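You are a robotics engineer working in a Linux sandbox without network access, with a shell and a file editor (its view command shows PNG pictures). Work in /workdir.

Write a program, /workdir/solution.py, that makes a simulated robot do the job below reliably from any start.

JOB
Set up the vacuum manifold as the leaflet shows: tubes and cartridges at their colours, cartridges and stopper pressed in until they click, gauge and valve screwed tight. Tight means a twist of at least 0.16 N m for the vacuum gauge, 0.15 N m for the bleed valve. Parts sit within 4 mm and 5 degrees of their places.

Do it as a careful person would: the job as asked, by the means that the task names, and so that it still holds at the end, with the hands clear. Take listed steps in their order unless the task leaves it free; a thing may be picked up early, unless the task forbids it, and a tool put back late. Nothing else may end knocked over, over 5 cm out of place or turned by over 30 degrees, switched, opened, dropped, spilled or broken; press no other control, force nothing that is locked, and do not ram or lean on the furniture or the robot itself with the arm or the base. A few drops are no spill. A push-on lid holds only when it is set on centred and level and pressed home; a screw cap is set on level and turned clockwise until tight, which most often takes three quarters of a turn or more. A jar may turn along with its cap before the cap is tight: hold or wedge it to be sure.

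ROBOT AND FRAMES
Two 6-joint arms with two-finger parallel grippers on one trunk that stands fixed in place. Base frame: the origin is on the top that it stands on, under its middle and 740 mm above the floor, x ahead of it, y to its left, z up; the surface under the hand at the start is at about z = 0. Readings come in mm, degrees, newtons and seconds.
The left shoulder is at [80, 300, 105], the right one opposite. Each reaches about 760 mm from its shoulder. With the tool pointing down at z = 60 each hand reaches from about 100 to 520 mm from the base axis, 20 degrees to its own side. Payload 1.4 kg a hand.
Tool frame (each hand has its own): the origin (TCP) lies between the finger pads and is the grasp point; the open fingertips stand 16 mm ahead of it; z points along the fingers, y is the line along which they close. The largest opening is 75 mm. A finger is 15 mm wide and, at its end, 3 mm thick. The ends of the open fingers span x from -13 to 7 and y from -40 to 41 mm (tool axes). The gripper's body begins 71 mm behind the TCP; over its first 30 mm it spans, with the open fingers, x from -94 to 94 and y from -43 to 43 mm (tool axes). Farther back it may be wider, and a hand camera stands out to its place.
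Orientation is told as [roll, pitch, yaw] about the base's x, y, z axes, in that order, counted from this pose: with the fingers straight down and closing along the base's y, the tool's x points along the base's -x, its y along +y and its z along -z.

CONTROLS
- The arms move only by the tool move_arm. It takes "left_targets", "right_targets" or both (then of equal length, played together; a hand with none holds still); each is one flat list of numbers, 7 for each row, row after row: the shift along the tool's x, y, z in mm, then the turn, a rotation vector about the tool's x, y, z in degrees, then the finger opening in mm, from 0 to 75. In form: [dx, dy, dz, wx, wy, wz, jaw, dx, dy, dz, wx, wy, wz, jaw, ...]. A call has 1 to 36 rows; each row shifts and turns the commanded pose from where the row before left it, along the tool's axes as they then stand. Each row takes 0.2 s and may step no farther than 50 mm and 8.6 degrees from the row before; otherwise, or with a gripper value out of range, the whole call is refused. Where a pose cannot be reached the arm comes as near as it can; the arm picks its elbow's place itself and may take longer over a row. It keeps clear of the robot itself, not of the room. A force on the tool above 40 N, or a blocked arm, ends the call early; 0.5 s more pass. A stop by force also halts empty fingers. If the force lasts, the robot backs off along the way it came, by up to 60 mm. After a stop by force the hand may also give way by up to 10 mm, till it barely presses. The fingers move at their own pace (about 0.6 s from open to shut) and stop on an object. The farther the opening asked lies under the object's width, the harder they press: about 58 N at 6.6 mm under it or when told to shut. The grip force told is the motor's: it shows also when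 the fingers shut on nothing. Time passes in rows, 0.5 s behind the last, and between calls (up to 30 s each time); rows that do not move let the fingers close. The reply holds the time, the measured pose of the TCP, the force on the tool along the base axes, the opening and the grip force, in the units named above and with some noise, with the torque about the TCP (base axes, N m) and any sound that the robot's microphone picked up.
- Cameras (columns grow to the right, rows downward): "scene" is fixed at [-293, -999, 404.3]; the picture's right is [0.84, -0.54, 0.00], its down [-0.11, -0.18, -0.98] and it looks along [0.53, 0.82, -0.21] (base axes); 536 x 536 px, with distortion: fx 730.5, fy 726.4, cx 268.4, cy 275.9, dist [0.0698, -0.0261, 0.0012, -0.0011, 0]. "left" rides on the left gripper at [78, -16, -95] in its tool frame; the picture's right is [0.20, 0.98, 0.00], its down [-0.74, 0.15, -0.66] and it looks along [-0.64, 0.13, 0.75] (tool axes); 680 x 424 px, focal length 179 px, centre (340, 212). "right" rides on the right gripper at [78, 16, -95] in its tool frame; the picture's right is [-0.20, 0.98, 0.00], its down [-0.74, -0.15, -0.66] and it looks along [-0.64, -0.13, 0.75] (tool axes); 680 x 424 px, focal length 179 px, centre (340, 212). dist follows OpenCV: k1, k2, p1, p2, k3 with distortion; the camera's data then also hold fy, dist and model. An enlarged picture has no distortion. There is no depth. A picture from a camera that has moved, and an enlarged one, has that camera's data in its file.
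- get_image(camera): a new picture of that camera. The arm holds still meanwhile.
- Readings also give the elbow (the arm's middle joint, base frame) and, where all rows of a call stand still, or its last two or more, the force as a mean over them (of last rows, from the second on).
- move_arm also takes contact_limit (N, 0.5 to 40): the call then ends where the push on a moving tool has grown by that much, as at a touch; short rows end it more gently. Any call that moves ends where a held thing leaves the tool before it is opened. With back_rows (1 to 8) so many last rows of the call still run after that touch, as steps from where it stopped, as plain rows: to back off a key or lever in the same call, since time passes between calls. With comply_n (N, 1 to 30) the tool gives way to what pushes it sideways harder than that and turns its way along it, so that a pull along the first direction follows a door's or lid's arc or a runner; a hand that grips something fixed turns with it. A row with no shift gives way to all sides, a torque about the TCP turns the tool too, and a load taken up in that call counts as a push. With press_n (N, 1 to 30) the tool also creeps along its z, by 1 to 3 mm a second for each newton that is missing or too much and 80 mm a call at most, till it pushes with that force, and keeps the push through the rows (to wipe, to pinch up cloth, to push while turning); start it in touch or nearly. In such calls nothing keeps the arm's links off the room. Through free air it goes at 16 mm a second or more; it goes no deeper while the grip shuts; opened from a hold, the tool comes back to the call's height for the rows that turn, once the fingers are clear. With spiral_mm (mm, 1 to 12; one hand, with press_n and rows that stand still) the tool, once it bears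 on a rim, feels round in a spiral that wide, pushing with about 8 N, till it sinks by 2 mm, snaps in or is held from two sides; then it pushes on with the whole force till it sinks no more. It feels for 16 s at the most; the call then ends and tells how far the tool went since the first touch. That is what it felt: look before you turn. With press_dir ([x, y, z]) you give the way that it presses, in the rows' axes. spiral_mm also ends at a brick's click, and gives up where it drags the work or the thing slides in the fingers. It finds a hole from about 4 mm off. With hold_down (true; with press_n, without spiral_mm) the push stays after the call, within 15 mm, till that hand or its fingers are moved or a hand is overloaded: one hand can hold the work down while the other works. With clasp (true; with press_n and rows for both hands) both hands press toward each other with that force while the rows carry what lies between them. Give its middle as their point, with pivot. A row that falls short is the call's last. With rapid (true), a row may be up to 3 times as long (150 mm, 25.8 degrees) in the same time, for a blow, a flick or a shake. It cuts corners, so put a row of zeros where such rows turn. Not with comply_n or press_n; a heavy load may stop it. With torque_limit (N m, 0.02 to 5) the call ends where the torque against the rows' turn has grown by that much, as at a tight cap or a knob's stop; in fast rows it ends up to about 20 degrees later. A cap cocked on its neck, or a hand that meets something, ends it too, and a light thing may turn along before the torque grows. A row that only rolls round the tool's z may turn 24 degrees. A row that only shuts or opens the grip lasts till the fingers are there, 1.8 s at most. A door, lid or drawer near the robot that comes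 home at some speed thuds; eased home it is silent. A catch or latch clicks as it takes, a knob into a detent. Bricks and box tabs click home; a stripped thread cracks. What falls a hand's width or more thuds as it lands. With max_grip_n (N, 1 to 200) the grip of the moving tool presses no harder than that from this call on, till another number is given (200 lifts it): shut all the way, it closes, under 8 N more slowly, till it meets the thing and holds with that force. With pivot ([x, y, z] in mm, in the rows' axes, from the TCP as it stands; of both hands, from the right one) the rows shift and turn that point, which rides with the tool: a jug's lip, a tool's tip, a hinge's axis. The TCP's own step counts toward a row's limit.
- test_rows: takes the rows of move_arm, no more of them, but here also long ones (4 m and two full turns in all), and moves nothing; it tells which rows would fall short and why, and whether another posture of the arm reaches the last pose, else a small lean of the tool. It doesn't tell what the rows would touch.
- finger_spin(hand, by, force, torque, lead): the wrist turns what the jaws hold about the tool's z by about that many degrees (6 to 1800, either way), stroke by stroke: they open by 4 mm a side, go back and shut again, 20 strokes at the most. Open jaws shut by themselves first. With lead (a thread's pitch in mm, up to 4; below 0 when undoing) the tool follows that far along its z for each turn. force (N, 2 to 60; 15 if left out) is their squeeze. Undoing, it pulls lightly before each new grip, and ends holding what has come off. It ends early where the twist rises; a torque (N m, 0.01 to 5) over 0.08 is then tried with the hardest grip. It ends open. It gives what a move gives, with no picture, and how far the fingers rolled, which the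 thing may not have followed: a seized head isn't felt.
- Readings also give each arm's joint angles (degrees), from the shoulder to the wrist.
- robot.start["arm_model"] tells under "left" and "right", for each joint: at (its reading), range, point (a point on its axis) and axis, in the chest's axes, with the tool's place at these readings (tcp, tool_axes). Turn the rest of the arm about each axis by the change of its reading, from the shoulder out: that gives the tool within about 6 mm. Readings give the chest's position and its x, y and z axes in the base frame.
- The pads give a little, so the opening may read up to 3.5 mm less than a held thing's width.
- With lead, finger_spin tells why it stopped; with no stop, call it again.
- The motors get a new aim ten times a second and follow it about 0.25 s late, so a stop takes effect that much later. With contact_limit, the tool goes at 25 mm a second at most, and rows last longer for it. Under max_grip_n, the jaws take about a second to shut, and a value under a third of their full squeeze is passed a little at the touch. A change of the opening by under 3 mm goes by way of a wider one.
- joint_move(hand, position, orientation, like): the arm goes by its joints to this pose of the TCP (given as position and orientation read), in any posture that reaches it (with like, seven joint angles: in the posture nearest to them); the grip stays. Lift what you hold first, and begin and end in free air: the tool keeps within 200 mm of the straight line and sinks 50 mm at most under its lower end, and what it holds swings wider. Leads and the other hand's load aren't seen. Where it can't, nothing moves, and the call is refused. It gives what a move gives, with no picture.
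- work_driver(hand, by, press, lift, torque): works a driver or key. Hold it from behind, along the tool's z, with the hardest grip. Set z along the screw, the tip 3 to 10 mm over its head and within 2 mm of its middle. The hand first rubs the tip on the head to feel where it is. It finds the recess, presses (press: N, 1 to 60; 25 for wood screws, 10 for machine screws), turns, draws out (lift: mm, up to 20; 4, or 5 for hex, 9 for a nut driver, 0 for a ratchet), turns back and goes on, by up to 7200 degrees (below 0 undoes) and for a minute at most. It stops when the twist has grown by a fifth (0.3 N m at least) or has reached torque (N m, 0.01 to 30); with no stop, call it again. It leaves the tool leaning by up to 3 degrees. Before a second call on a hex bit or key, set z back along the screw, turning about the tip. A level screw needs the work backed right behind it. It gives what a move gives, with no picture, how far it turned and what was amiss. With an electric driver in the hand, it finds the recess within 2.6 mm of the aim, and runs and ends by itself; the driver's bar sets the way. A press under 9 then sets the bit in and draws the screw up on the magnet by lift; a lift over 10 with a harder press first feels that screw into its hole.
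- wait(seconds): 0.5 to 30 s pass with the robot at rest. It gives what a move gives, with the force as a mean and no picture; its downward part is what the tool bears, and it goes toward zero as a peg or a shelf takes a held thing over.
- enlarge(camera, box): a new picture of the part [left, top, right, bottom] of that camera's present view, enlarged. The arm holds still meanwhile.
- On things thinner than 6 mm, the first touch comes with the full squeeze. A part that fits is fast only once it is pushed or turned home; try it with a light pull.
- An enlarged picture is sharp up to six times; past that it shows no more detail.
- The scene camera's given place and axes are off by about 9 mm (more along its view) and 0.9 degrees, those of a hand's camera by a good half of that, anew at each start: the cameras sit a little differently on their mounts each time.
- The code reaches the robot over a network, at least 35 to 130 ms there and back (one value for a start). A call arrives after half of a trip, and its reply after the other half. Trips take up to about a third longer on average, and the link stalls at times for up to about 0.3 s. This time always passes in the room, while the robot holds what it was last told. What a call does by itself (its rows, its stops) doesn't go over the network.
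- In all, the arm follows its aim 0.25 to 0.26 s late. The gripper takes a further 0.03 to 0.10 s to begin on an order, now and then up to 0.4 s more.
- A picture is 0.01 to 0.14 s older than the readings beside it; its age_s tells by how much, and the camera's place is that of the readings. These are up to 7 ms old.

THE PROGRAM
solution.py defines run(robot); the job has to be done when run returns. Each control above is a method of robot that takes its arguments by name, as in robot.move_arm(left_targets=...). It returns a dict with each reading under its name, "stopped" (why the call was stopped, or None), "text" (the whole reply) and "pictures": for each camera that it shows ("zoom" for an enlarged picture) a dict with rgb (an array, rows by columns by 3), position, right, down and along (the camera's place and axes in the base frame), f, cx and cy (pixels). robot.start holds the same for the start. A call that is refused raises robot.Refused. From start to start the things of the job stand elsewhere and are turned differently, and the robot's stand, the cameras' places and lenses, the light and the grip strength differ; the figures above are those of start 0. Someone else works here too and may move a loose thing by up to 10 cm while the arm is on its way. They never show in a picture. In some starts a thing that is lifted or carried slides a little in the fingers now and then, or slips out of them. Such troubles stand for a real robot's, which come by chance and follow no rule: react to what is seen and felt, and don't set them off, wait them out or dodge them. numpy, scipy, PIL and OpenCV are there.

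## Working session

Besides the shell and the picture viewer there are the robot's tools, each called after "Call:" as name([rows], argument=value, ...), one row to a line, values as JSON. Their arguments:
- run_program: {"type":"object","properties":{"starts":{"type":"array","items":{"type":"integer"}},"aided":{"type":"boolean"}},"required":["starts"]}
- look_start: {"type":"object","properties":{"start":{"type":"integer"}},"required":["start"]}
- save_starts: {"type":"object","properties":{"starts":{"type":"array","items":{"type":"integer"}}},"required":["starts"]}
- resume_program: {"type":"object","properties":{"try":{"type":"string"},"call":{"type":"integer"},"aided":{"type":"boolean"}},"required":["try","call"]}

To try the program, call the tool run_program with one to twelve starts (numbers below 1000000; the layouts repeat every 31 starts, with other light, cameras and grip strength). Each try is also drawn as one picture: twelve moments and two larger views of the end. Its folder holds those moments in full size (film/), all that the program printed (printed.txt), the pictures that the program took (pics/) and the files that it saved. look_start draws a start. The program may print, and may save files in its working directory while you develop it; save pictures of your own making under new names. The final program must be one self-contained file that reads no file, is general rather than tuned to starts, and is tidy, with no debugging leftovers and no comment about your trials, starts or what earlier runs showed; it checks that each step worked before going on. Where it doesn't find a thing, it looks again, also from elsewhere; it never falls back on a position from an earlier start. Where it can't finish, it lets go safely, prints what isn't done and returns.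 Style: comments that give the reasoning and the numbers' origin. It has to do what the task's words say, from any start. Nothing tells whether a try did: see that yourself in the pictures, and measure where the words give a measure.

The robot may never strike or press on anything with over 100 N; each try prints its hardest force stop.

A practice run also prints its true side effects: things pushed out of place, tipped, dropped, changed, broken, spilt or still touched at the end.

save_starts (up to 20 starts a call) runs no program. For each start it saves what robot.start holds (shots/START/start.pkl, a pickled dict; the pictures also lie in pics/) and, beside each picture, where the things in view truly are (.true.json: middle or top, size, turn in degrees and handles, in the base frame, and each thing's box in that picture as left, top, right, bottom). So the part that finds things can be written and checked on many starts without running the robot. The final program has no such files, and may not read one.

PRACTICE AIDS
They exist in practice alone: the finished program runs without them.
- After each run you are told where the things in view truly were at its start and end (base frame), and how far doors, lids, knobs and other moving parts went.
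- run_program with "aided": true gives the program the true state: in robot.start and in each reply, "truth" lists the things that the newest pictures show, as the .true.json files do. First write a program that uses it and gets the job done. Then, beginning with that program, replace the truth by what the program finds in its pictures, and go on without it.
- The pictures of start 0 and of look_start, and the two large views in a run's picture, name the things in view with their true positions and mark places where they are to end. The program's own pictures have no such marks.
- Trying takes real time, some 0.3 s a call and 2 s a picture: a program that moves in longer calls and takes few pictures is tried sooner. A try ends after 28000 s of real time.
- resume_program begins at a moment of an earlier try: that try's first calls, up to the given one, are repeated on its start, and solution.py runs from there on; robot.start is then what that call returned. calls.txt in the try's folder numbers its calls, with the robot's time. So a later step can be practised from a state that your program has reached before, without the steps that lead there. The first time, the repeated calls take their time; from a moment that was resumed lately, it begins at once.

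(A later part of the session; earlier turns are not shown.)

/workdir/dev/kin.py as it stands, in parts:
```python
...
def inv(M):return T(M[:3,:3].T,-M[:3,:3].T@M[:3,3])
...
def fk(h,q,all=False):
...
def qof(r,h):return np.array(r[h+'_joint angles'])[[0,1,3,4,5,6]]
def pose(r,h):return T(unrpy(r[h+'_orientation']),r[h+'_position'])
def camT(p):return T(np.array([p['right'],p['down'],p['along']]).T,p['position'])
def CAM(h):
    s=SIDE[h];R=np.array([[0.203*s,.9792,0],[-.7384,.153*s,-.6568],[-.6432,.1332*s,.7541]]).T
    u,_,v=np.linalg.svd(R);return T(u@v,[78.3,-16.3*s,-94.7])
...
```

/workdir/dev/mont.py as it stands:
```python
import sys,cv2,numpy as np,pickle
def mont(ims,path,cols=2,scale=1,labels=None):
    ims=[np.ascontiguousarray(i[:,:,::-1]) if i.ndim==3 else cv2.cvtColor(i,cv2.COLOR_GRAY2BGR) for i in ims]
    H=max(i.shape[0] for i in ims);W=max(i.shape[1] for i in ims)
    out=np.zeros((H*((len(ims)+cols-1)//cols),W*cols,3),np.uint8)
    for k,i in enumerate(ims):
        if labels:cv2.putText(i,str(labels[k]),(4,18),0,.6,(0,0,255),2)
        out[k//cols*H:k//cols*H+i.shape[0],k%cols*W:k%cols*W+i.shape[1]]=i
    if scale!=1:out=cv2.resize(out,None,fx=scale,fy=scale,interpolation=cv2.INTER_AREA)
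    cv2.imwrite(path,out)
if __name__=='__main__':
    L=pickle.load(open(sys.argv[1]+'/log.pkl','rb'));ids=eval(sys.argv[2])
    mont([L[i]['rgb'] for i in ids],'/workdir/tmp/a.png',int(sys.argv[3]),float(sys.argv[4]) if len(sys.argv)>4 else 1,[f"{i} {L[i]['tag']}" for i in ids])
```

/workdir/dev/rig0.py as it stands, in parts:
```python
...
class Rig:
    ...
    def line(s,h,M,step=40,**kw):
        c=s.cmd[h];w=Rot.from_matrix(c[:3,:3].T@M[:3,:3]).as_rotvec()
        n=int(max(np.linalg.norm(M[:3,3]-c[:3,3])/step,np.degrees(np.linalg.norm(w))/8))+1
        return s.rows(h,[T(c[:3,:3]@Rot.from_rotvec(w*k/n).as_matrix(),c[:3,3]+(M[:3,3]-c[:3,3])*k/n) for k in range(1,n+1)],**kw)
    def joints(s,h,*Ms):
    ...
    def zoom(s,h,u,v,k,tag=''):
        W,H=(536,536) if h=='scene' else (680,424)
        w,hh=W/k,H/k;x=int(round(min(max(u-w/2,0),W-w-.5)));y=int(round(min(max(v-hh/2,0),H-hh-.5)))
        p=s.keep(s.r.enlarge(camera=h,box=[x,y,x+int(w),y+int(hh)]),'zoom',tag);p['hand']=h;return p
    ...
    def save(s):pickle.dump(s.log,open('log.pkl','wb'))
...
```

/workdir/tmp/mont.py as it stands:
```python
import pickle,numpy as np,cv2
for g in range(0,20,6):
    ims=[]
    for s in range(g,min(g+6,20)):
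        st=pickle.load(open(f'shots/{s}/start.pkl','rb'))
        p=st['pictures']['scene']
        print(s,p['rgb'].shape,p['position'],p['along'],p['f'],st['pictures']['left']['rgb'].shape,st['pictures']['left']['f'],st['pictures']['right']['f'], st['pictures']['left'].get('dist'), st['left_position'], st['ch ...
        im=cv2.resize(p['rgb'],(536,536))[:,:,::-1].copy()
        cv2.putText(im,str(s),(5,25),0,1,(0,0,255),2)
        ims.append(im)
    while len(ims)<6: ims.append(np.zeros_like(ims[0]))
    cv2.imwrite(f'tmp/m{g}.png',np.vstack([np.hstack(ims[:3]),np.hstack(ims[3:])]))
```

Call:
run_program(starts=[0,8,15])

```text
start 0: the program ran to its end; ended at 28 s after 36 calls; force stops 0; side effects: none; picture: runs/007_start0/film.png
truly, at the start (base frame, mm): collection rack middle [262.0, 383.0, 53.0], turned 164.0 degrees; manifold lid middle [505.0, 549.0, 22.0], turned -128.0 degrees; red collection tube middle [465.0, -123.0, 54.0], turned -88.0 degrees; stopcock middle [482.0, 124.0, 6.0], turned 168.0 degrees; yellow collection tube middle [467.0, -211.0, 54.0], turned -88.0 degrees; green collection tube middle [462.0, -35.0, 54.0], turned -88.0 degrees; stopcock middle [546.0, -252.0, 6.0], turned -108.0 degrees; blue collection tube middle [466.0, -167.0, 54.0], turned -88.0 degrees; stopcock middle [139.0, 120.0, 6.0], turned -85.0 degrees; purple collection tube middle [463.0, -79.0, 54.0], turned -88.0 degrees; stopcock middle [277.0, -309.0, 6.0], turned -55.0 degrees; red cartridge middle [418.0, -169.0, 42.0], turned 92.0 degrees; yellow cartridge middle [484.0, 32.0, 9.0], turned -110.0 degrees; green cartridge middle [369.0, -304.0, 9.0], turned -113.0 degrees; blue cartridge middle [415.0, -81.0, 42.0], turned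 92.0 degrees; purple cartridge middle [417.0, -125.0, 42.0], turned 92.0 degrees
truly, at the end (base frame, mm): collection rack middle [262.0, 383.0, 53.0], turned 164.0 degrees; manifold lid middle [505.0, 549.0, 22.0], turned -128.0 degrees; red collection tube middle [465.0, -123.0, 54.0], turned -88.0 degrees; stopcock middle [482.0, 124.0, 6.0], turned 168.0 degrees; yellow collection tube middle [467.0, -211.0, 54.0], turned -88.0 degrees; green collection tube middle [462.0, -35.0, 54.0], turned -88.0 degrees; stopcock middle [546.0, -252.0, 6.0], turned -108.0 degrees; blue collection tube middle [466.0, -167.0, 54.0], turned -88.0 degrees; stopcock middle [139.0, 120.0, 6.0], turned -85.0 degrees; purple collection tube middle [463.0, -79.0, 54.0], turned -88.0 degrees; stopcock middle [277.0, -309.0, 6.0], turned -55.0 degrees; red cartridge middle [418.0, -169.0, 42.0], turned 92.0 degrees; green cartridge middle [369.0, -304.0, 9.0], turned -113.0 degrees; blue cartridge middle [415.0, -81.0, 42.0], turned 92.0 degrees; purple cartridge middle [417.0, -125.0, 42.0], turned 92.0 degrees; port stopper middle [180.0, -254.0, 8.0], turned 24.0 degrees
1797970611.6466074 1797970650.2713442 [359.2, 298.3, 450.4]

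start 8: the program ran to its end; ended at 27 s after 36 calls; force stops 1, the hardest at 42 N; side effects: none; picture: runs/007_start8/film.png
truly, at the start (base frame, mm): collection rack middle [170.0, 111.0, 53.0], turned -59.0 degrees; manifold lid middle [432.0, 332.0, 22.0], turned -81.0 degrees; red collection tube middle [466.0, -301.0, 54.0], turned -94.0 degrees; stopcock middle [432.0, 26.0, 6.0], turned -99.0 degrees; yellow collection tube middle [460.0, -389.0, 54.0], turned -94.0 degrees; stopcock middle [444.0, -61.0, 6.0], turned 34.0 degrees; green collection tube middle [472.0, -213.0, 54.0], turned -94.0 degrees; stopcock middle [223.0, -65.0, 6.0], turned -49.0 degrees; blue collection tube middle [463.0, -345.0, 54.0], turned -94.0 degrees; stopcock middle [392.0, -213.0, 6.0], turned -6.0 degrees; purple collection tube middle [469.0, -257.0, 54.0], turned -94.0 degrees; stopcock middle [495.0, -162.0, 6.0], turned -118.0 degrees; red cartridge middle [327.0, -203.0, 31.0], turned 168.0 degrees; yellow cartridge middle [414.0, -151.0, 9.0], turned -92.0 degrees; green cartridge middle [412.0, -385.0, 42.0], turned 86.0 degrees; blue cartridge middle [421.0, -254.0, 42.0], turned 86.0 degrees
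truly, at the end (base frame, mm): collection rack middle [170.0, 111.0, 53.0], turned -59.0 degrees; manifold lid middle [432.0, 332.0, 22.0], turned -81.0 degrees; red collection tube middle [466.0, -301.0, 54.0], turned -94.0 degrees; stopcock middle [432.0, 26.0, 6.0], turned -99.0 degrees; yellow collection tube middle [460.0, -389.0, 54.0], turned -94.0 degrees; stopcock middle [444.0, -61.0, 6.0], turned 34.0 degrees; green collection tube middle [472.0, -213.0, 54.0], turned -94.0 degrees; stopcock middle [223.0, -65.0, 6.0], turned -49.0 degrees; blue collection tube middle [463.0, -345.0, 54.0], turned -94.0 degrees; stopcock middle [392.0, -213.0, 6.0], turned -6.0 degrees; purple collection tube middle [469.0, -257.0, 54.0], turned -94.0 degrees; red cartridge middle [327.0, -203.0, 31.0], turned 168.0 degrees; yellow cartridge middle [414.0, -151.0, 9.0], turned -92.0 degrees; green cartridge middle [412.0, -385.0, 42.0], turned 86.0 degrees; blue cartridge middle [421.0, -254.0, 42.0], turned 86.0 degrees; purple cartridge middle [418.0, -298.0, 42.0], turned 86.0 degrees
STOP stopped in row 9 (left hand): the force on the tool passed its limit at 42 N (the readings are from after the stop); the commanded pose is now the measured one
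1797970608.9448626 1797970648.402495 [367.6, 305.8, 450.4]

start 15: the program ran to its end; ended at 27 s after 36 calls; force stops 0; side effects: none; picture: runs/007_start15/film.png
truly, at the start (base frame, mm): collection rack middle [103.0, 644.0, 53.0], turned -42.0 degrees; manifold lid middle [383.0, 911.0, 22.0], turned -16.0 degrees; red collection tube middle [399.0, 282.0, 54.0], turned -90.0 degrees; stopcock middle [177.0, 409.0, 6.0], turned 110.0 degrees; yellow collection tube middle [399.0, 194.0, 54.0], turned -90.0 degrees; stopcock middle [219.0, 97.0, 6.0], turned -17.0 degrees; green collection tube middle [400.0, 370.0, 54.0], turned -90.0 degrees; stopcock middle [563.0, 272.0, 6.0], turned 167.0 degrees; blue collection tube middle [399.0, 238.0, 54.0], turned -90.0 degrees; stopcock middle [1.0, 465.0, 6.0], turned -133.0 degrees; purple collection tube middle [400.0, 326.0, 54.0], turned -90.0 degrees; stopcock middle [138.0, 309.0, 6.0], turned -164.0 degrees; red cartridge middle [313.0, 220.0, 9.0], turned 6.0 degrees; yellow cartridge middle [314.0, 375.0, 9.0], turned 152.0 degrees; green cartridge middle [323.0, 112.0, 9.0], turned -73.0 degrees; blue cartridge middle [285.0, 354.0, 9.0], turned -2.0 degrees
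truly, at the end (base frame, mm): collection rack middle [103.0, 644.0, 53.0], turned -42.0 degrees; manifold lid middle [383.0, 911.0, 22.0], turned -16.0 degrees; red collection tube middle [399.0, 282.0, 54.0], turned -90.0 degrees; stopcock middle [177.0, 409.0, 6.0], turned 110.0 degrees; yellow collection tube middle [399.0, 194.0, 54.0], turned -90.0 degrees; stopcock middle [219.0, 97.0, 6.0], turned -17.0 degrees; green collection tube middle [400.0, 370.0, 54.0], turned -90.0 degrees; stopcock middle [563.0, 272.0, 6.0], turned 167.0 degrees; blue collection tube middle [399.0, 238.0, 54.0], turned -90.0 degrees; stopcock middle [1.0, 465.0, 6.0], turned -133.0 degrees; purple collection tube middle [400.0, 326.0, 54.0], turned -90.0 degrees; stopcock middle [138.0, 309.0, 6.0], turned -164.0 degrees; red cartridge middle [313.0, 220.0, 9.0], turned 6.0 degrees; yellow cartridge middle [314.0, 375.0, 9.0], turned 152.0 degrees; green cartridge middle [323.0, 112.0, 9.0], turned -73.0 degrees; blue cartridge middle [285.0, 354.0, 9.0], turned -2.0 degrees
1797970611.5466878 1797970648.2687006 [359.7, 299.7, 451.8]
```

```bash
cd /workdir; ls runs; python3 dev/mont.py runs/007_start0 "[0,3,6,9,12,15,18,21]" 2
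```

```text
002_start1
003_start10
004_start10
005_start10
006_start10
007_start0
007_start15
007_start8
```

View /workdir/tmp/a.png

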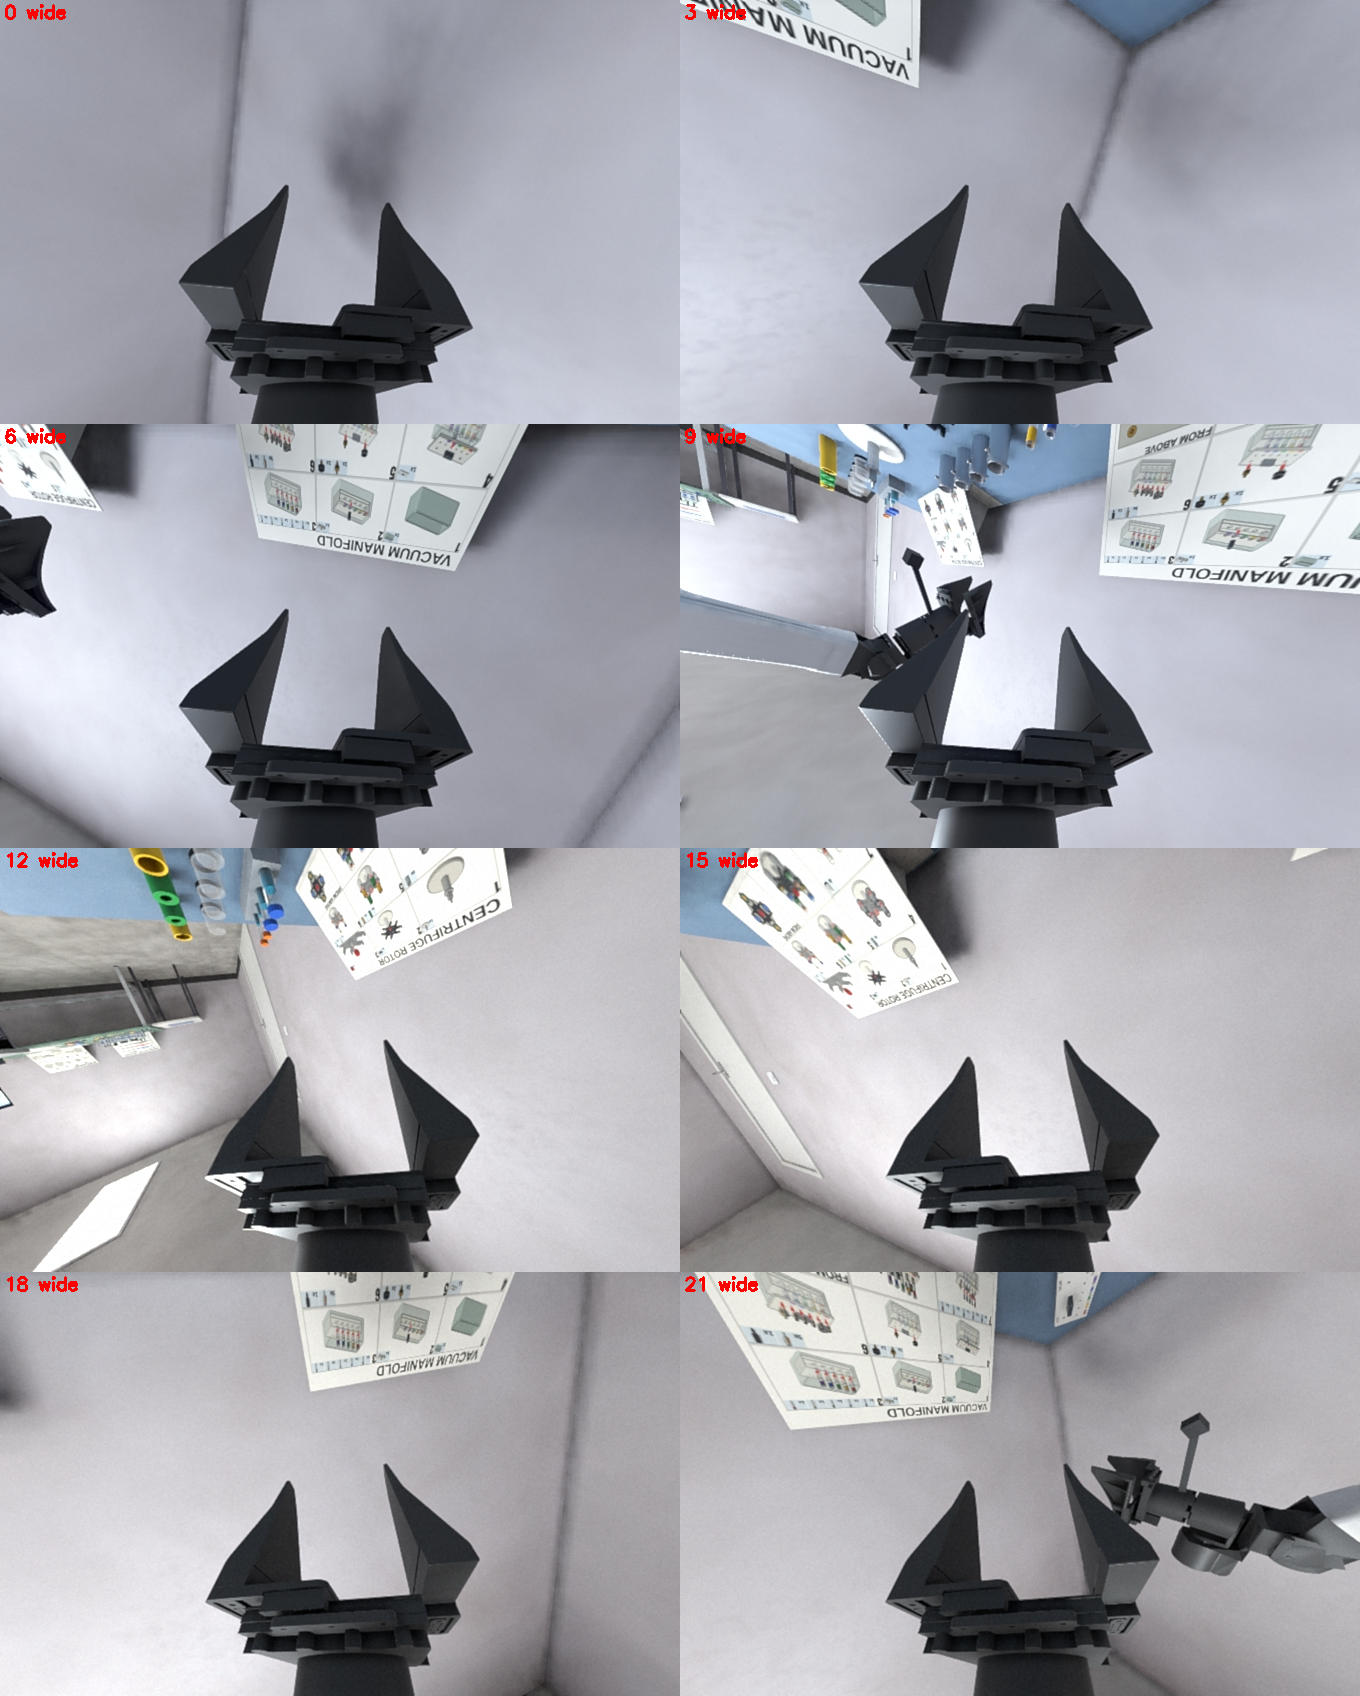

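```bash
cat > /workdir/solution.py <<'E'
import sys;sys.path.insert(0,'/workdir/dev')
from rig0 import *
def run(robot):
    g=Rig(robot);rng=np.random.default_rng(1)
    tr={t['name']:t for t in robot.start['truth']}
    S=robot.start['pictures']['scene']
    g.joints('right',[-20,-20,90,55,90,0])
    g.joints('left',[0,-10,80,55,90,0])
    lid=np.array(tr['manifold lid']['centre'],float);lid[2]=15
    if abs(lid[1]-519)<2:
      for q6,j in ((0,75),(90,75),(-90,75),(0,20),(90,20)):
        g.jaw['left']=j
        g.joints('left',[0,-35,115,10,90,q6])
        c=inv(camT(S))@g.cmd['left']@[0,0,-80,1]
        g.zoom('scene',S['cx']+S['f']*c[0]/c[2],S['cy']+S['f']*c[1]/c[2],3,'grip')
      g.jaw['left']=75
    g.joints('left',[-20,-10,80,55,90,0])
    n=0
    while n<36:
        q=rng.uniform([-90,-45,50,20,20,-115],[10,40,150,86,160,115]);M,P,_=fk('left',q,True)
        C=M@CAM('left')
        if M[2,3]<170 or C[2,3]<170 or M[0,3]>480 or M[1,3]>750 or M[1,3]<150 or C[0,3]>480 or P[3][2]<220 or P[3][0]>480:continue
        c=inv(C)@[*lid,1]
        if c[2]<100:continue
        u,v=340+179.3*c[0]/c[2],212+179.3*c[1]/c[2]
        if not(110<u<570 and 60<v<135) or np.linalg.norm(c[:3])>420:continue
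        if C[2,3]/np.linalg.norm(c[:3])<.5:continue
        n+=1
        g.joints('left',q);g.zoom('left',u,v,2.4,'cal')
    g.save()
E
```

```text
(no output)
```

Call:
run_program(starts=[10,41,0], aided=true)

```text
start 10: the program ran to its end; ended at 140 s after 85 calls; force stops 0; side effects: none; picture: runs/008_start10/film.png
truly, at the start (base frame, mm): collection rack middle [222.0, 436.0, 53.0], turned -1.0 degrees; manifold lid middle [431.0, 519.0, 22.0], turned 79.0 degrees; red collection tube middle [458.0, -169.0, 54.0], turned -86.0 degrees; stopcock middle [255.0, -50.0, 6.0], turned 106.0 degrees; yellow collection tube middle [464.0, -257.0, 54.0], turned -86.0 degrees; stopcock middle [461.0, -334.0, 6.0], turned 132.0 degrees; green collection tube middle [452.0, -81.0, 54.0], turned -86.0 degrees; stopcock middle [166.0, -280.0, 6.0], turned 93.0 degrees; blue collection tube middle [461.0, -213.0, 54.0], turned -86.0 degrees; stopcock middle [227.0, 122.0, 6.0], turned 76.0 degrees; purple collection tube middle [455.0, -125.0, 54.0], turned -86.0 degrees; stopcock middle [534.0, -214.0, 6.0], turned 27.0 degrees; red cartridge middle [413.0, -216.0, 42.0], turned 94.0 degrees; yellow cartridge middle [356.0, -85.0, 9.0], turned -176.0 degrees; green cartridge middle [379.0, -314.0, 9.0], turned -139.0 degrees; blue cartridge middle [407.0, -128.0, 42.0], turned 94.0 degrees
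truly, at the end (base frame, mm): collection rack middle [222.0, 436.0, 53.0], turned -1.0 degrees; manifold lid middle [431.0, 519.0, 22.0], turned 79.0 degrees; red collection tube middle [458.0, -169.0, 54.0], turned -86.0 degrees; stopcock middle [255.0, -50.0, 6.0], turned 106.0 degrees; yellow collection tube middle [464.0, -257.0, 54.0], turned -86.0 degrees; stopcock middle [461.0, -334.0, 6.0], turned 132.0 degrees; green collection tube middle [452.0, -81.0, 54.0], turned -86.0 degrees; stopcock middle [166.0, -280.0, 6.0], turned 93.0 degrees; blue collection tube middle [461.0, -213.0, 54.0], turned -86.0 degrees; stopcock middle [227.0, 122.0, 6.0], turned 76.0 degrees; purple collection tube middle [455.0, -125.0, 54.0], turned -86.0 degrees; stopcock middle [534.0, -214.0, 6.0], turned 27.0 degrees; red cartridge middle [413.0, -216.0, 42.0], turned 94.0 degrees; yellow cartridge middle [356.0, -85.0, 9.0], turned -176.0 degrees; green cartridge middle [379.0, -314.0, 9.0], turned -139.0 degrees; blue cartridge middle [407.0, -128.0, 42.0], turned 94.0 degrees
STOP stopped in row 25 (left hand): the arm was blocked (forearm on something outside); the commanded pose is now the measured one
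STOP stopped in row 18 (left hand): the arm was blocked (forearm on something outside); the commanded pose is now the measured one

start 41: the program ran to its end; ended at 138 s after 85 calls; force stops 0; side effects: none; picture: runs/008_start41/film.png
truly, at the start (base frame, mm): collection rack middle [222.0, 436.0, 53.0], turned -1.0 degrees; manifold lid middle [431.0, 519.0, 22.0], turned 79.0 degrees; red collection tube middle [458.0, -169.0, 54.0], turned -86.0 degrees; stopcock middle [255.0, -50.0, 6.0], turned 106.0 degrees; yellow collection tube middle [464.0, -257.0, 54.0], turned -86.0 degrees; stopcock middle [461.0, -334.0, 6.0], turned 132.0 degrees; green collection tube middle [452.0, -81.0, 54.0], turned -86.0 degrees; stopcock middle [166.0, -280.0, 6.0], turned 93.0 degrees; blue collection tube middle [461.0, -213.0, 54.0], turned -86.0 degrees; stopcock middle [227.0, 122.0, 6.0], turned 76.0 degrees; purple collection tube middle [455.0, -125.0, 54.0], turned -86.0 degrees; stopcock middle [534.0, -214.0, 6.0], turned 27.0 degrees; red cartridge middle [413.0, -216.0, 42.0], turned 94.0 degrees; yellow cartridge middle [356.0, -85.0, 9.0], turned -176.0 degrees; green cartridge middle [379.0, -314.0, 9.0], turned -139.0 degrees; blue cartridge middle [407.0, -128.0, 42.0], turned 94.0 degrees
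truly, at the end (base frame, mm): collection rack middle [222.0, 436.0, 53.0], turned -1.0 degrees; manifold lid middle [431.0, 519.0, 22.0], turned 79.0 degrees; red collection tube middle [458.0, -169.0, 54.0], turned -86.0 degrees; stopcock middle [255.0, -50.0, 6.0], turned 106.0 degrees; yellow collection tube middle [464.0, -257.0, 54.0], turned -86.0 degrees; stopcock middle [461.0, -334.0, 6.0], turned 132.0 degrees; green collection tube middle [452.0, -81.0, 54.0], turned -86.0 degrees; stopcock middle [166.0, -280.0, 6.0], turned 93.0 degrees; blue collection tube middle [461.0, -213.0, 54.0], turned -86.0 degrees; stopcock middle [227.0, 122.0, 6.0], turned 76.0 degrees; purple collection tube middle [455.0, -125.0, 54.0], turned -86.0 degrees; stopcock middle [534.0, -214.0, 6.0], turned 27.0 degrees; red cartridge middle [413.0, -216.0, 42.0], turned 94.0 degrees; yellow cartridge middle [356.0, -85.0, 9.0], turned -176.0 degrees; green cartridge middle [379.0, -314.0, 9.0], turned -139.0 degrees; blue cartridge middle [407.0, -128.0, 42.0], turned 94.0 degrees
STOP stopped in row 25 (left hand): the arm was blocked (forearm on something outside); the commanded pose is now the measured one
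STOP stopped in row 17 (left hand): the arm was blocked (forearm on something outside); the commanded pose is now the measured one

start 0: the program ran to its end; ended at 138 s after 75 calls; force stops 1, the hardest at 40 N; side effects: none; picture: runs/008_start0/film.png
truly, at the start (base frame, mm): collection rack middle [262.0, 383.0, 53.0], turned 164.0 degrees; manifold lid middle [505.0, 549.0, 22.0], turned -128.0 degrees; red collection tube middle [465.0, -123.0, 54.0], turned -88.0 degrees; stopcock middle [482.0, 124.0, 6.0], turned 168.0 degrees; yellow collection tube middle [467.0, -211.0, 54.0], turned -88.0 degrees; green collection tube middle [462.0, -35.0, 54.0], turned -88.0 degrees; stopcock middle [546.0, -252.0, 6.0], turned -108.0 degrees; blue collection tube middle [466.0, -167.0, 54.0], turned -88.0 degrees; stopcock middle [139.0, 120.0, 6.0], turned -85.0 degrees; purple collection tube middle [463.0, -79.0, 54.0], turned -88.0 degrees; stopcock middle [277.0, -309.0, 6.0], turned -55.0 degrees; red cartridge middle [418.0, -169.0, 42.0], turned 92.0 degrees; yellow cartridge middle [484.0, 32.0, 9.0], turned -110.0 degrees; green cartridge middle [369.0, -304.0, 9.0], turned -113.0 degrees; blue cartridge middle [415.0, -81.0, 42.0], turned 92.0 degrees; purple cartridge middle [417.0, -125.0, 42.0], turned 92.0 degrees
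truly, at the end (base frame, mm): collection rack middle [262.0, 383.0, 53.0], turned 164.0 degrees; manifold lid middle [505.0, 549.0, 22.0], turned -128.0 degrees; red collection tube middle [465.0, -123.0, 54.0], turned -88.0 degrees; stopcock middle [482.0, 124.0, 6.0], turned 168.0 degrees; yellow collection tube middle [467.0, -211.0, 54.0], turned -88.0 degrees; green collection tube middle [462.0, -35.0, 54.0], turned -88.0 degrees; stopcock middle [546.0, -252.0, 6.0], turned -108.0 degrees; blue collection tube middle [466.0, -167.0, 54.0], turned -88.0 degrees; stopcock middle [139.0, 120.0, 6.0], turned -85.0 degrees; purple collection tube middle [463.0, -79.0, 54.0], turned -88.0 degrees; stopcock middle [277.0, -309.0, 6.0], turned -55.0 degrees; red cartridge middle [418.0, -169.0, 42.0], turned 92.0 degrees; yellow cartridge middle [484.0, 32.0, 9.0], turned -110.0 degrees; green cartridge middle [369.0, -304.0, 9.0], turned -113.0 degrees; blue cartridge middle [415.0, -81.0, 42.0], turned 92.0 degrees; purple cartridge middle [417.0, -125.0, 42.0], turned 92.0 degrees
STOP stopped in row 10 (left hand): the force on the tool passed its limit at 40 N (the readings are from after the stop); the commanded pose is now the measured one
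STOP stopped in row 19 (left hand): the arm was blocked (forearm on something outside); the commanded pose is now the measured one
```

```bash
cd /workdir; ls runs | tail -3; python3 dev/mont.py runs/008_start10 "[0,1,2,3,4,5]" 3
```

```text
008_start0
008_start10
008_start41
```

View /workdir/tmp/a.png

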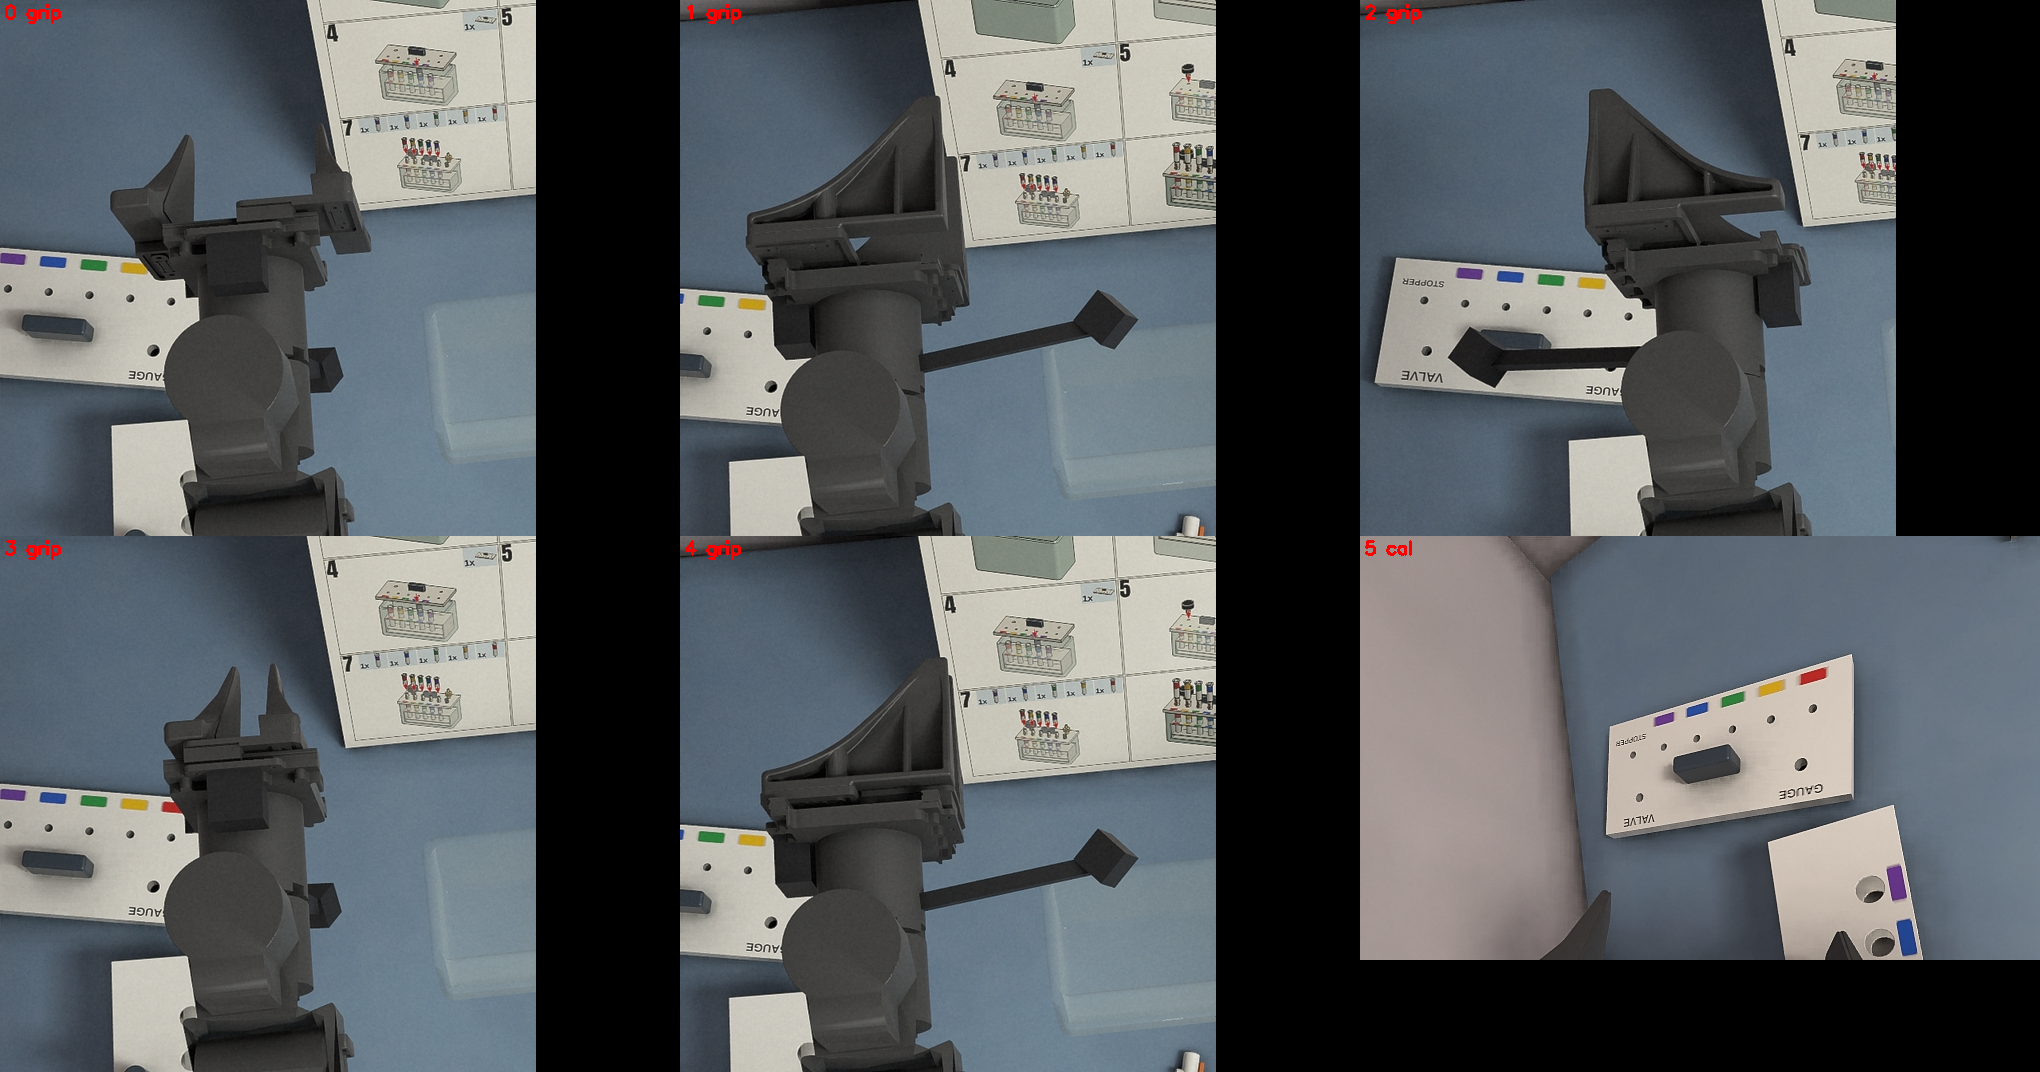

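```bash
cd /workdir/dev; cat > t1.py <<'E'
from meas import *
L=pickle.load(open('../runs/008_start10/log.pkl','rb'))
out=[]
for i,ax,val in((4,1,None),(3,0,-15),(0,0,-15)):
    p=L[i];M=pose(p['read'],'left');A=inv(camT(p))@M
    cam=inv(M)@[*p['position'],1];print(cam)
    if val is None: val=np.sign(cam[1])*14
    s=2.5
    a,z=np.meshgrid(np.arange(-120,120,1/s),np.arange(40,-260,-1/s))
    P=np.zeros(a.shape+(3,));P[...,2]=z;P[...,ax]=val;P[...,1-ax]=a
    c=P@A[:3,:3].T+A[:3,3]
    im=cv2.remap(p['rgb'],(p['cx']+p['f']*c[...,0]/c[...,2]).astype('f'),(p['cy']+p['f']*c[...,1]/c[...,2]).astype('f'),cv2.INTER_CUBIC)
    im=np.clip(im*1.5,0,255).astype(np.uint8)
    for k in range(-120,120,20):
        cv2.line(im,(int((k+120)*s),0),(int((k+120)*s),750),(255,255,0) if k else (255,0,0),1);cv2.putText(im,str(k),(int((k+120)*s),12),0,.4,(255,0,0))
    for k in range(-240,40,20):
        cv2.line(im,(0,int((40-k)*s)),(600,int((40-k)*s)),(255,255,0) if k else (255,0,0),1);cv2.putText(im,str(k),(0,int((40-k)*s)),0,.4,(255,0,0))
    out.append(im)
cv2.imwrite('../tmp/a.png',np.hstack(out)[:,:,::-1])
for i in range(5,len(L)):
    pass
E
python3 t1.py; grep -n "" ../runs/008_start10/calls.txt | sed -n 1,3p
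```

```text
[  78.3  -764.48 -370.13    1.  ]
[-808.38 -123.12 -370.38    1.  ]
[-805.26 -127.11 -371.98    1.  ]
1:1 2.2 s move_arm
2:2 4.3 s move_arm
3:3 6.1 s move_arm
```

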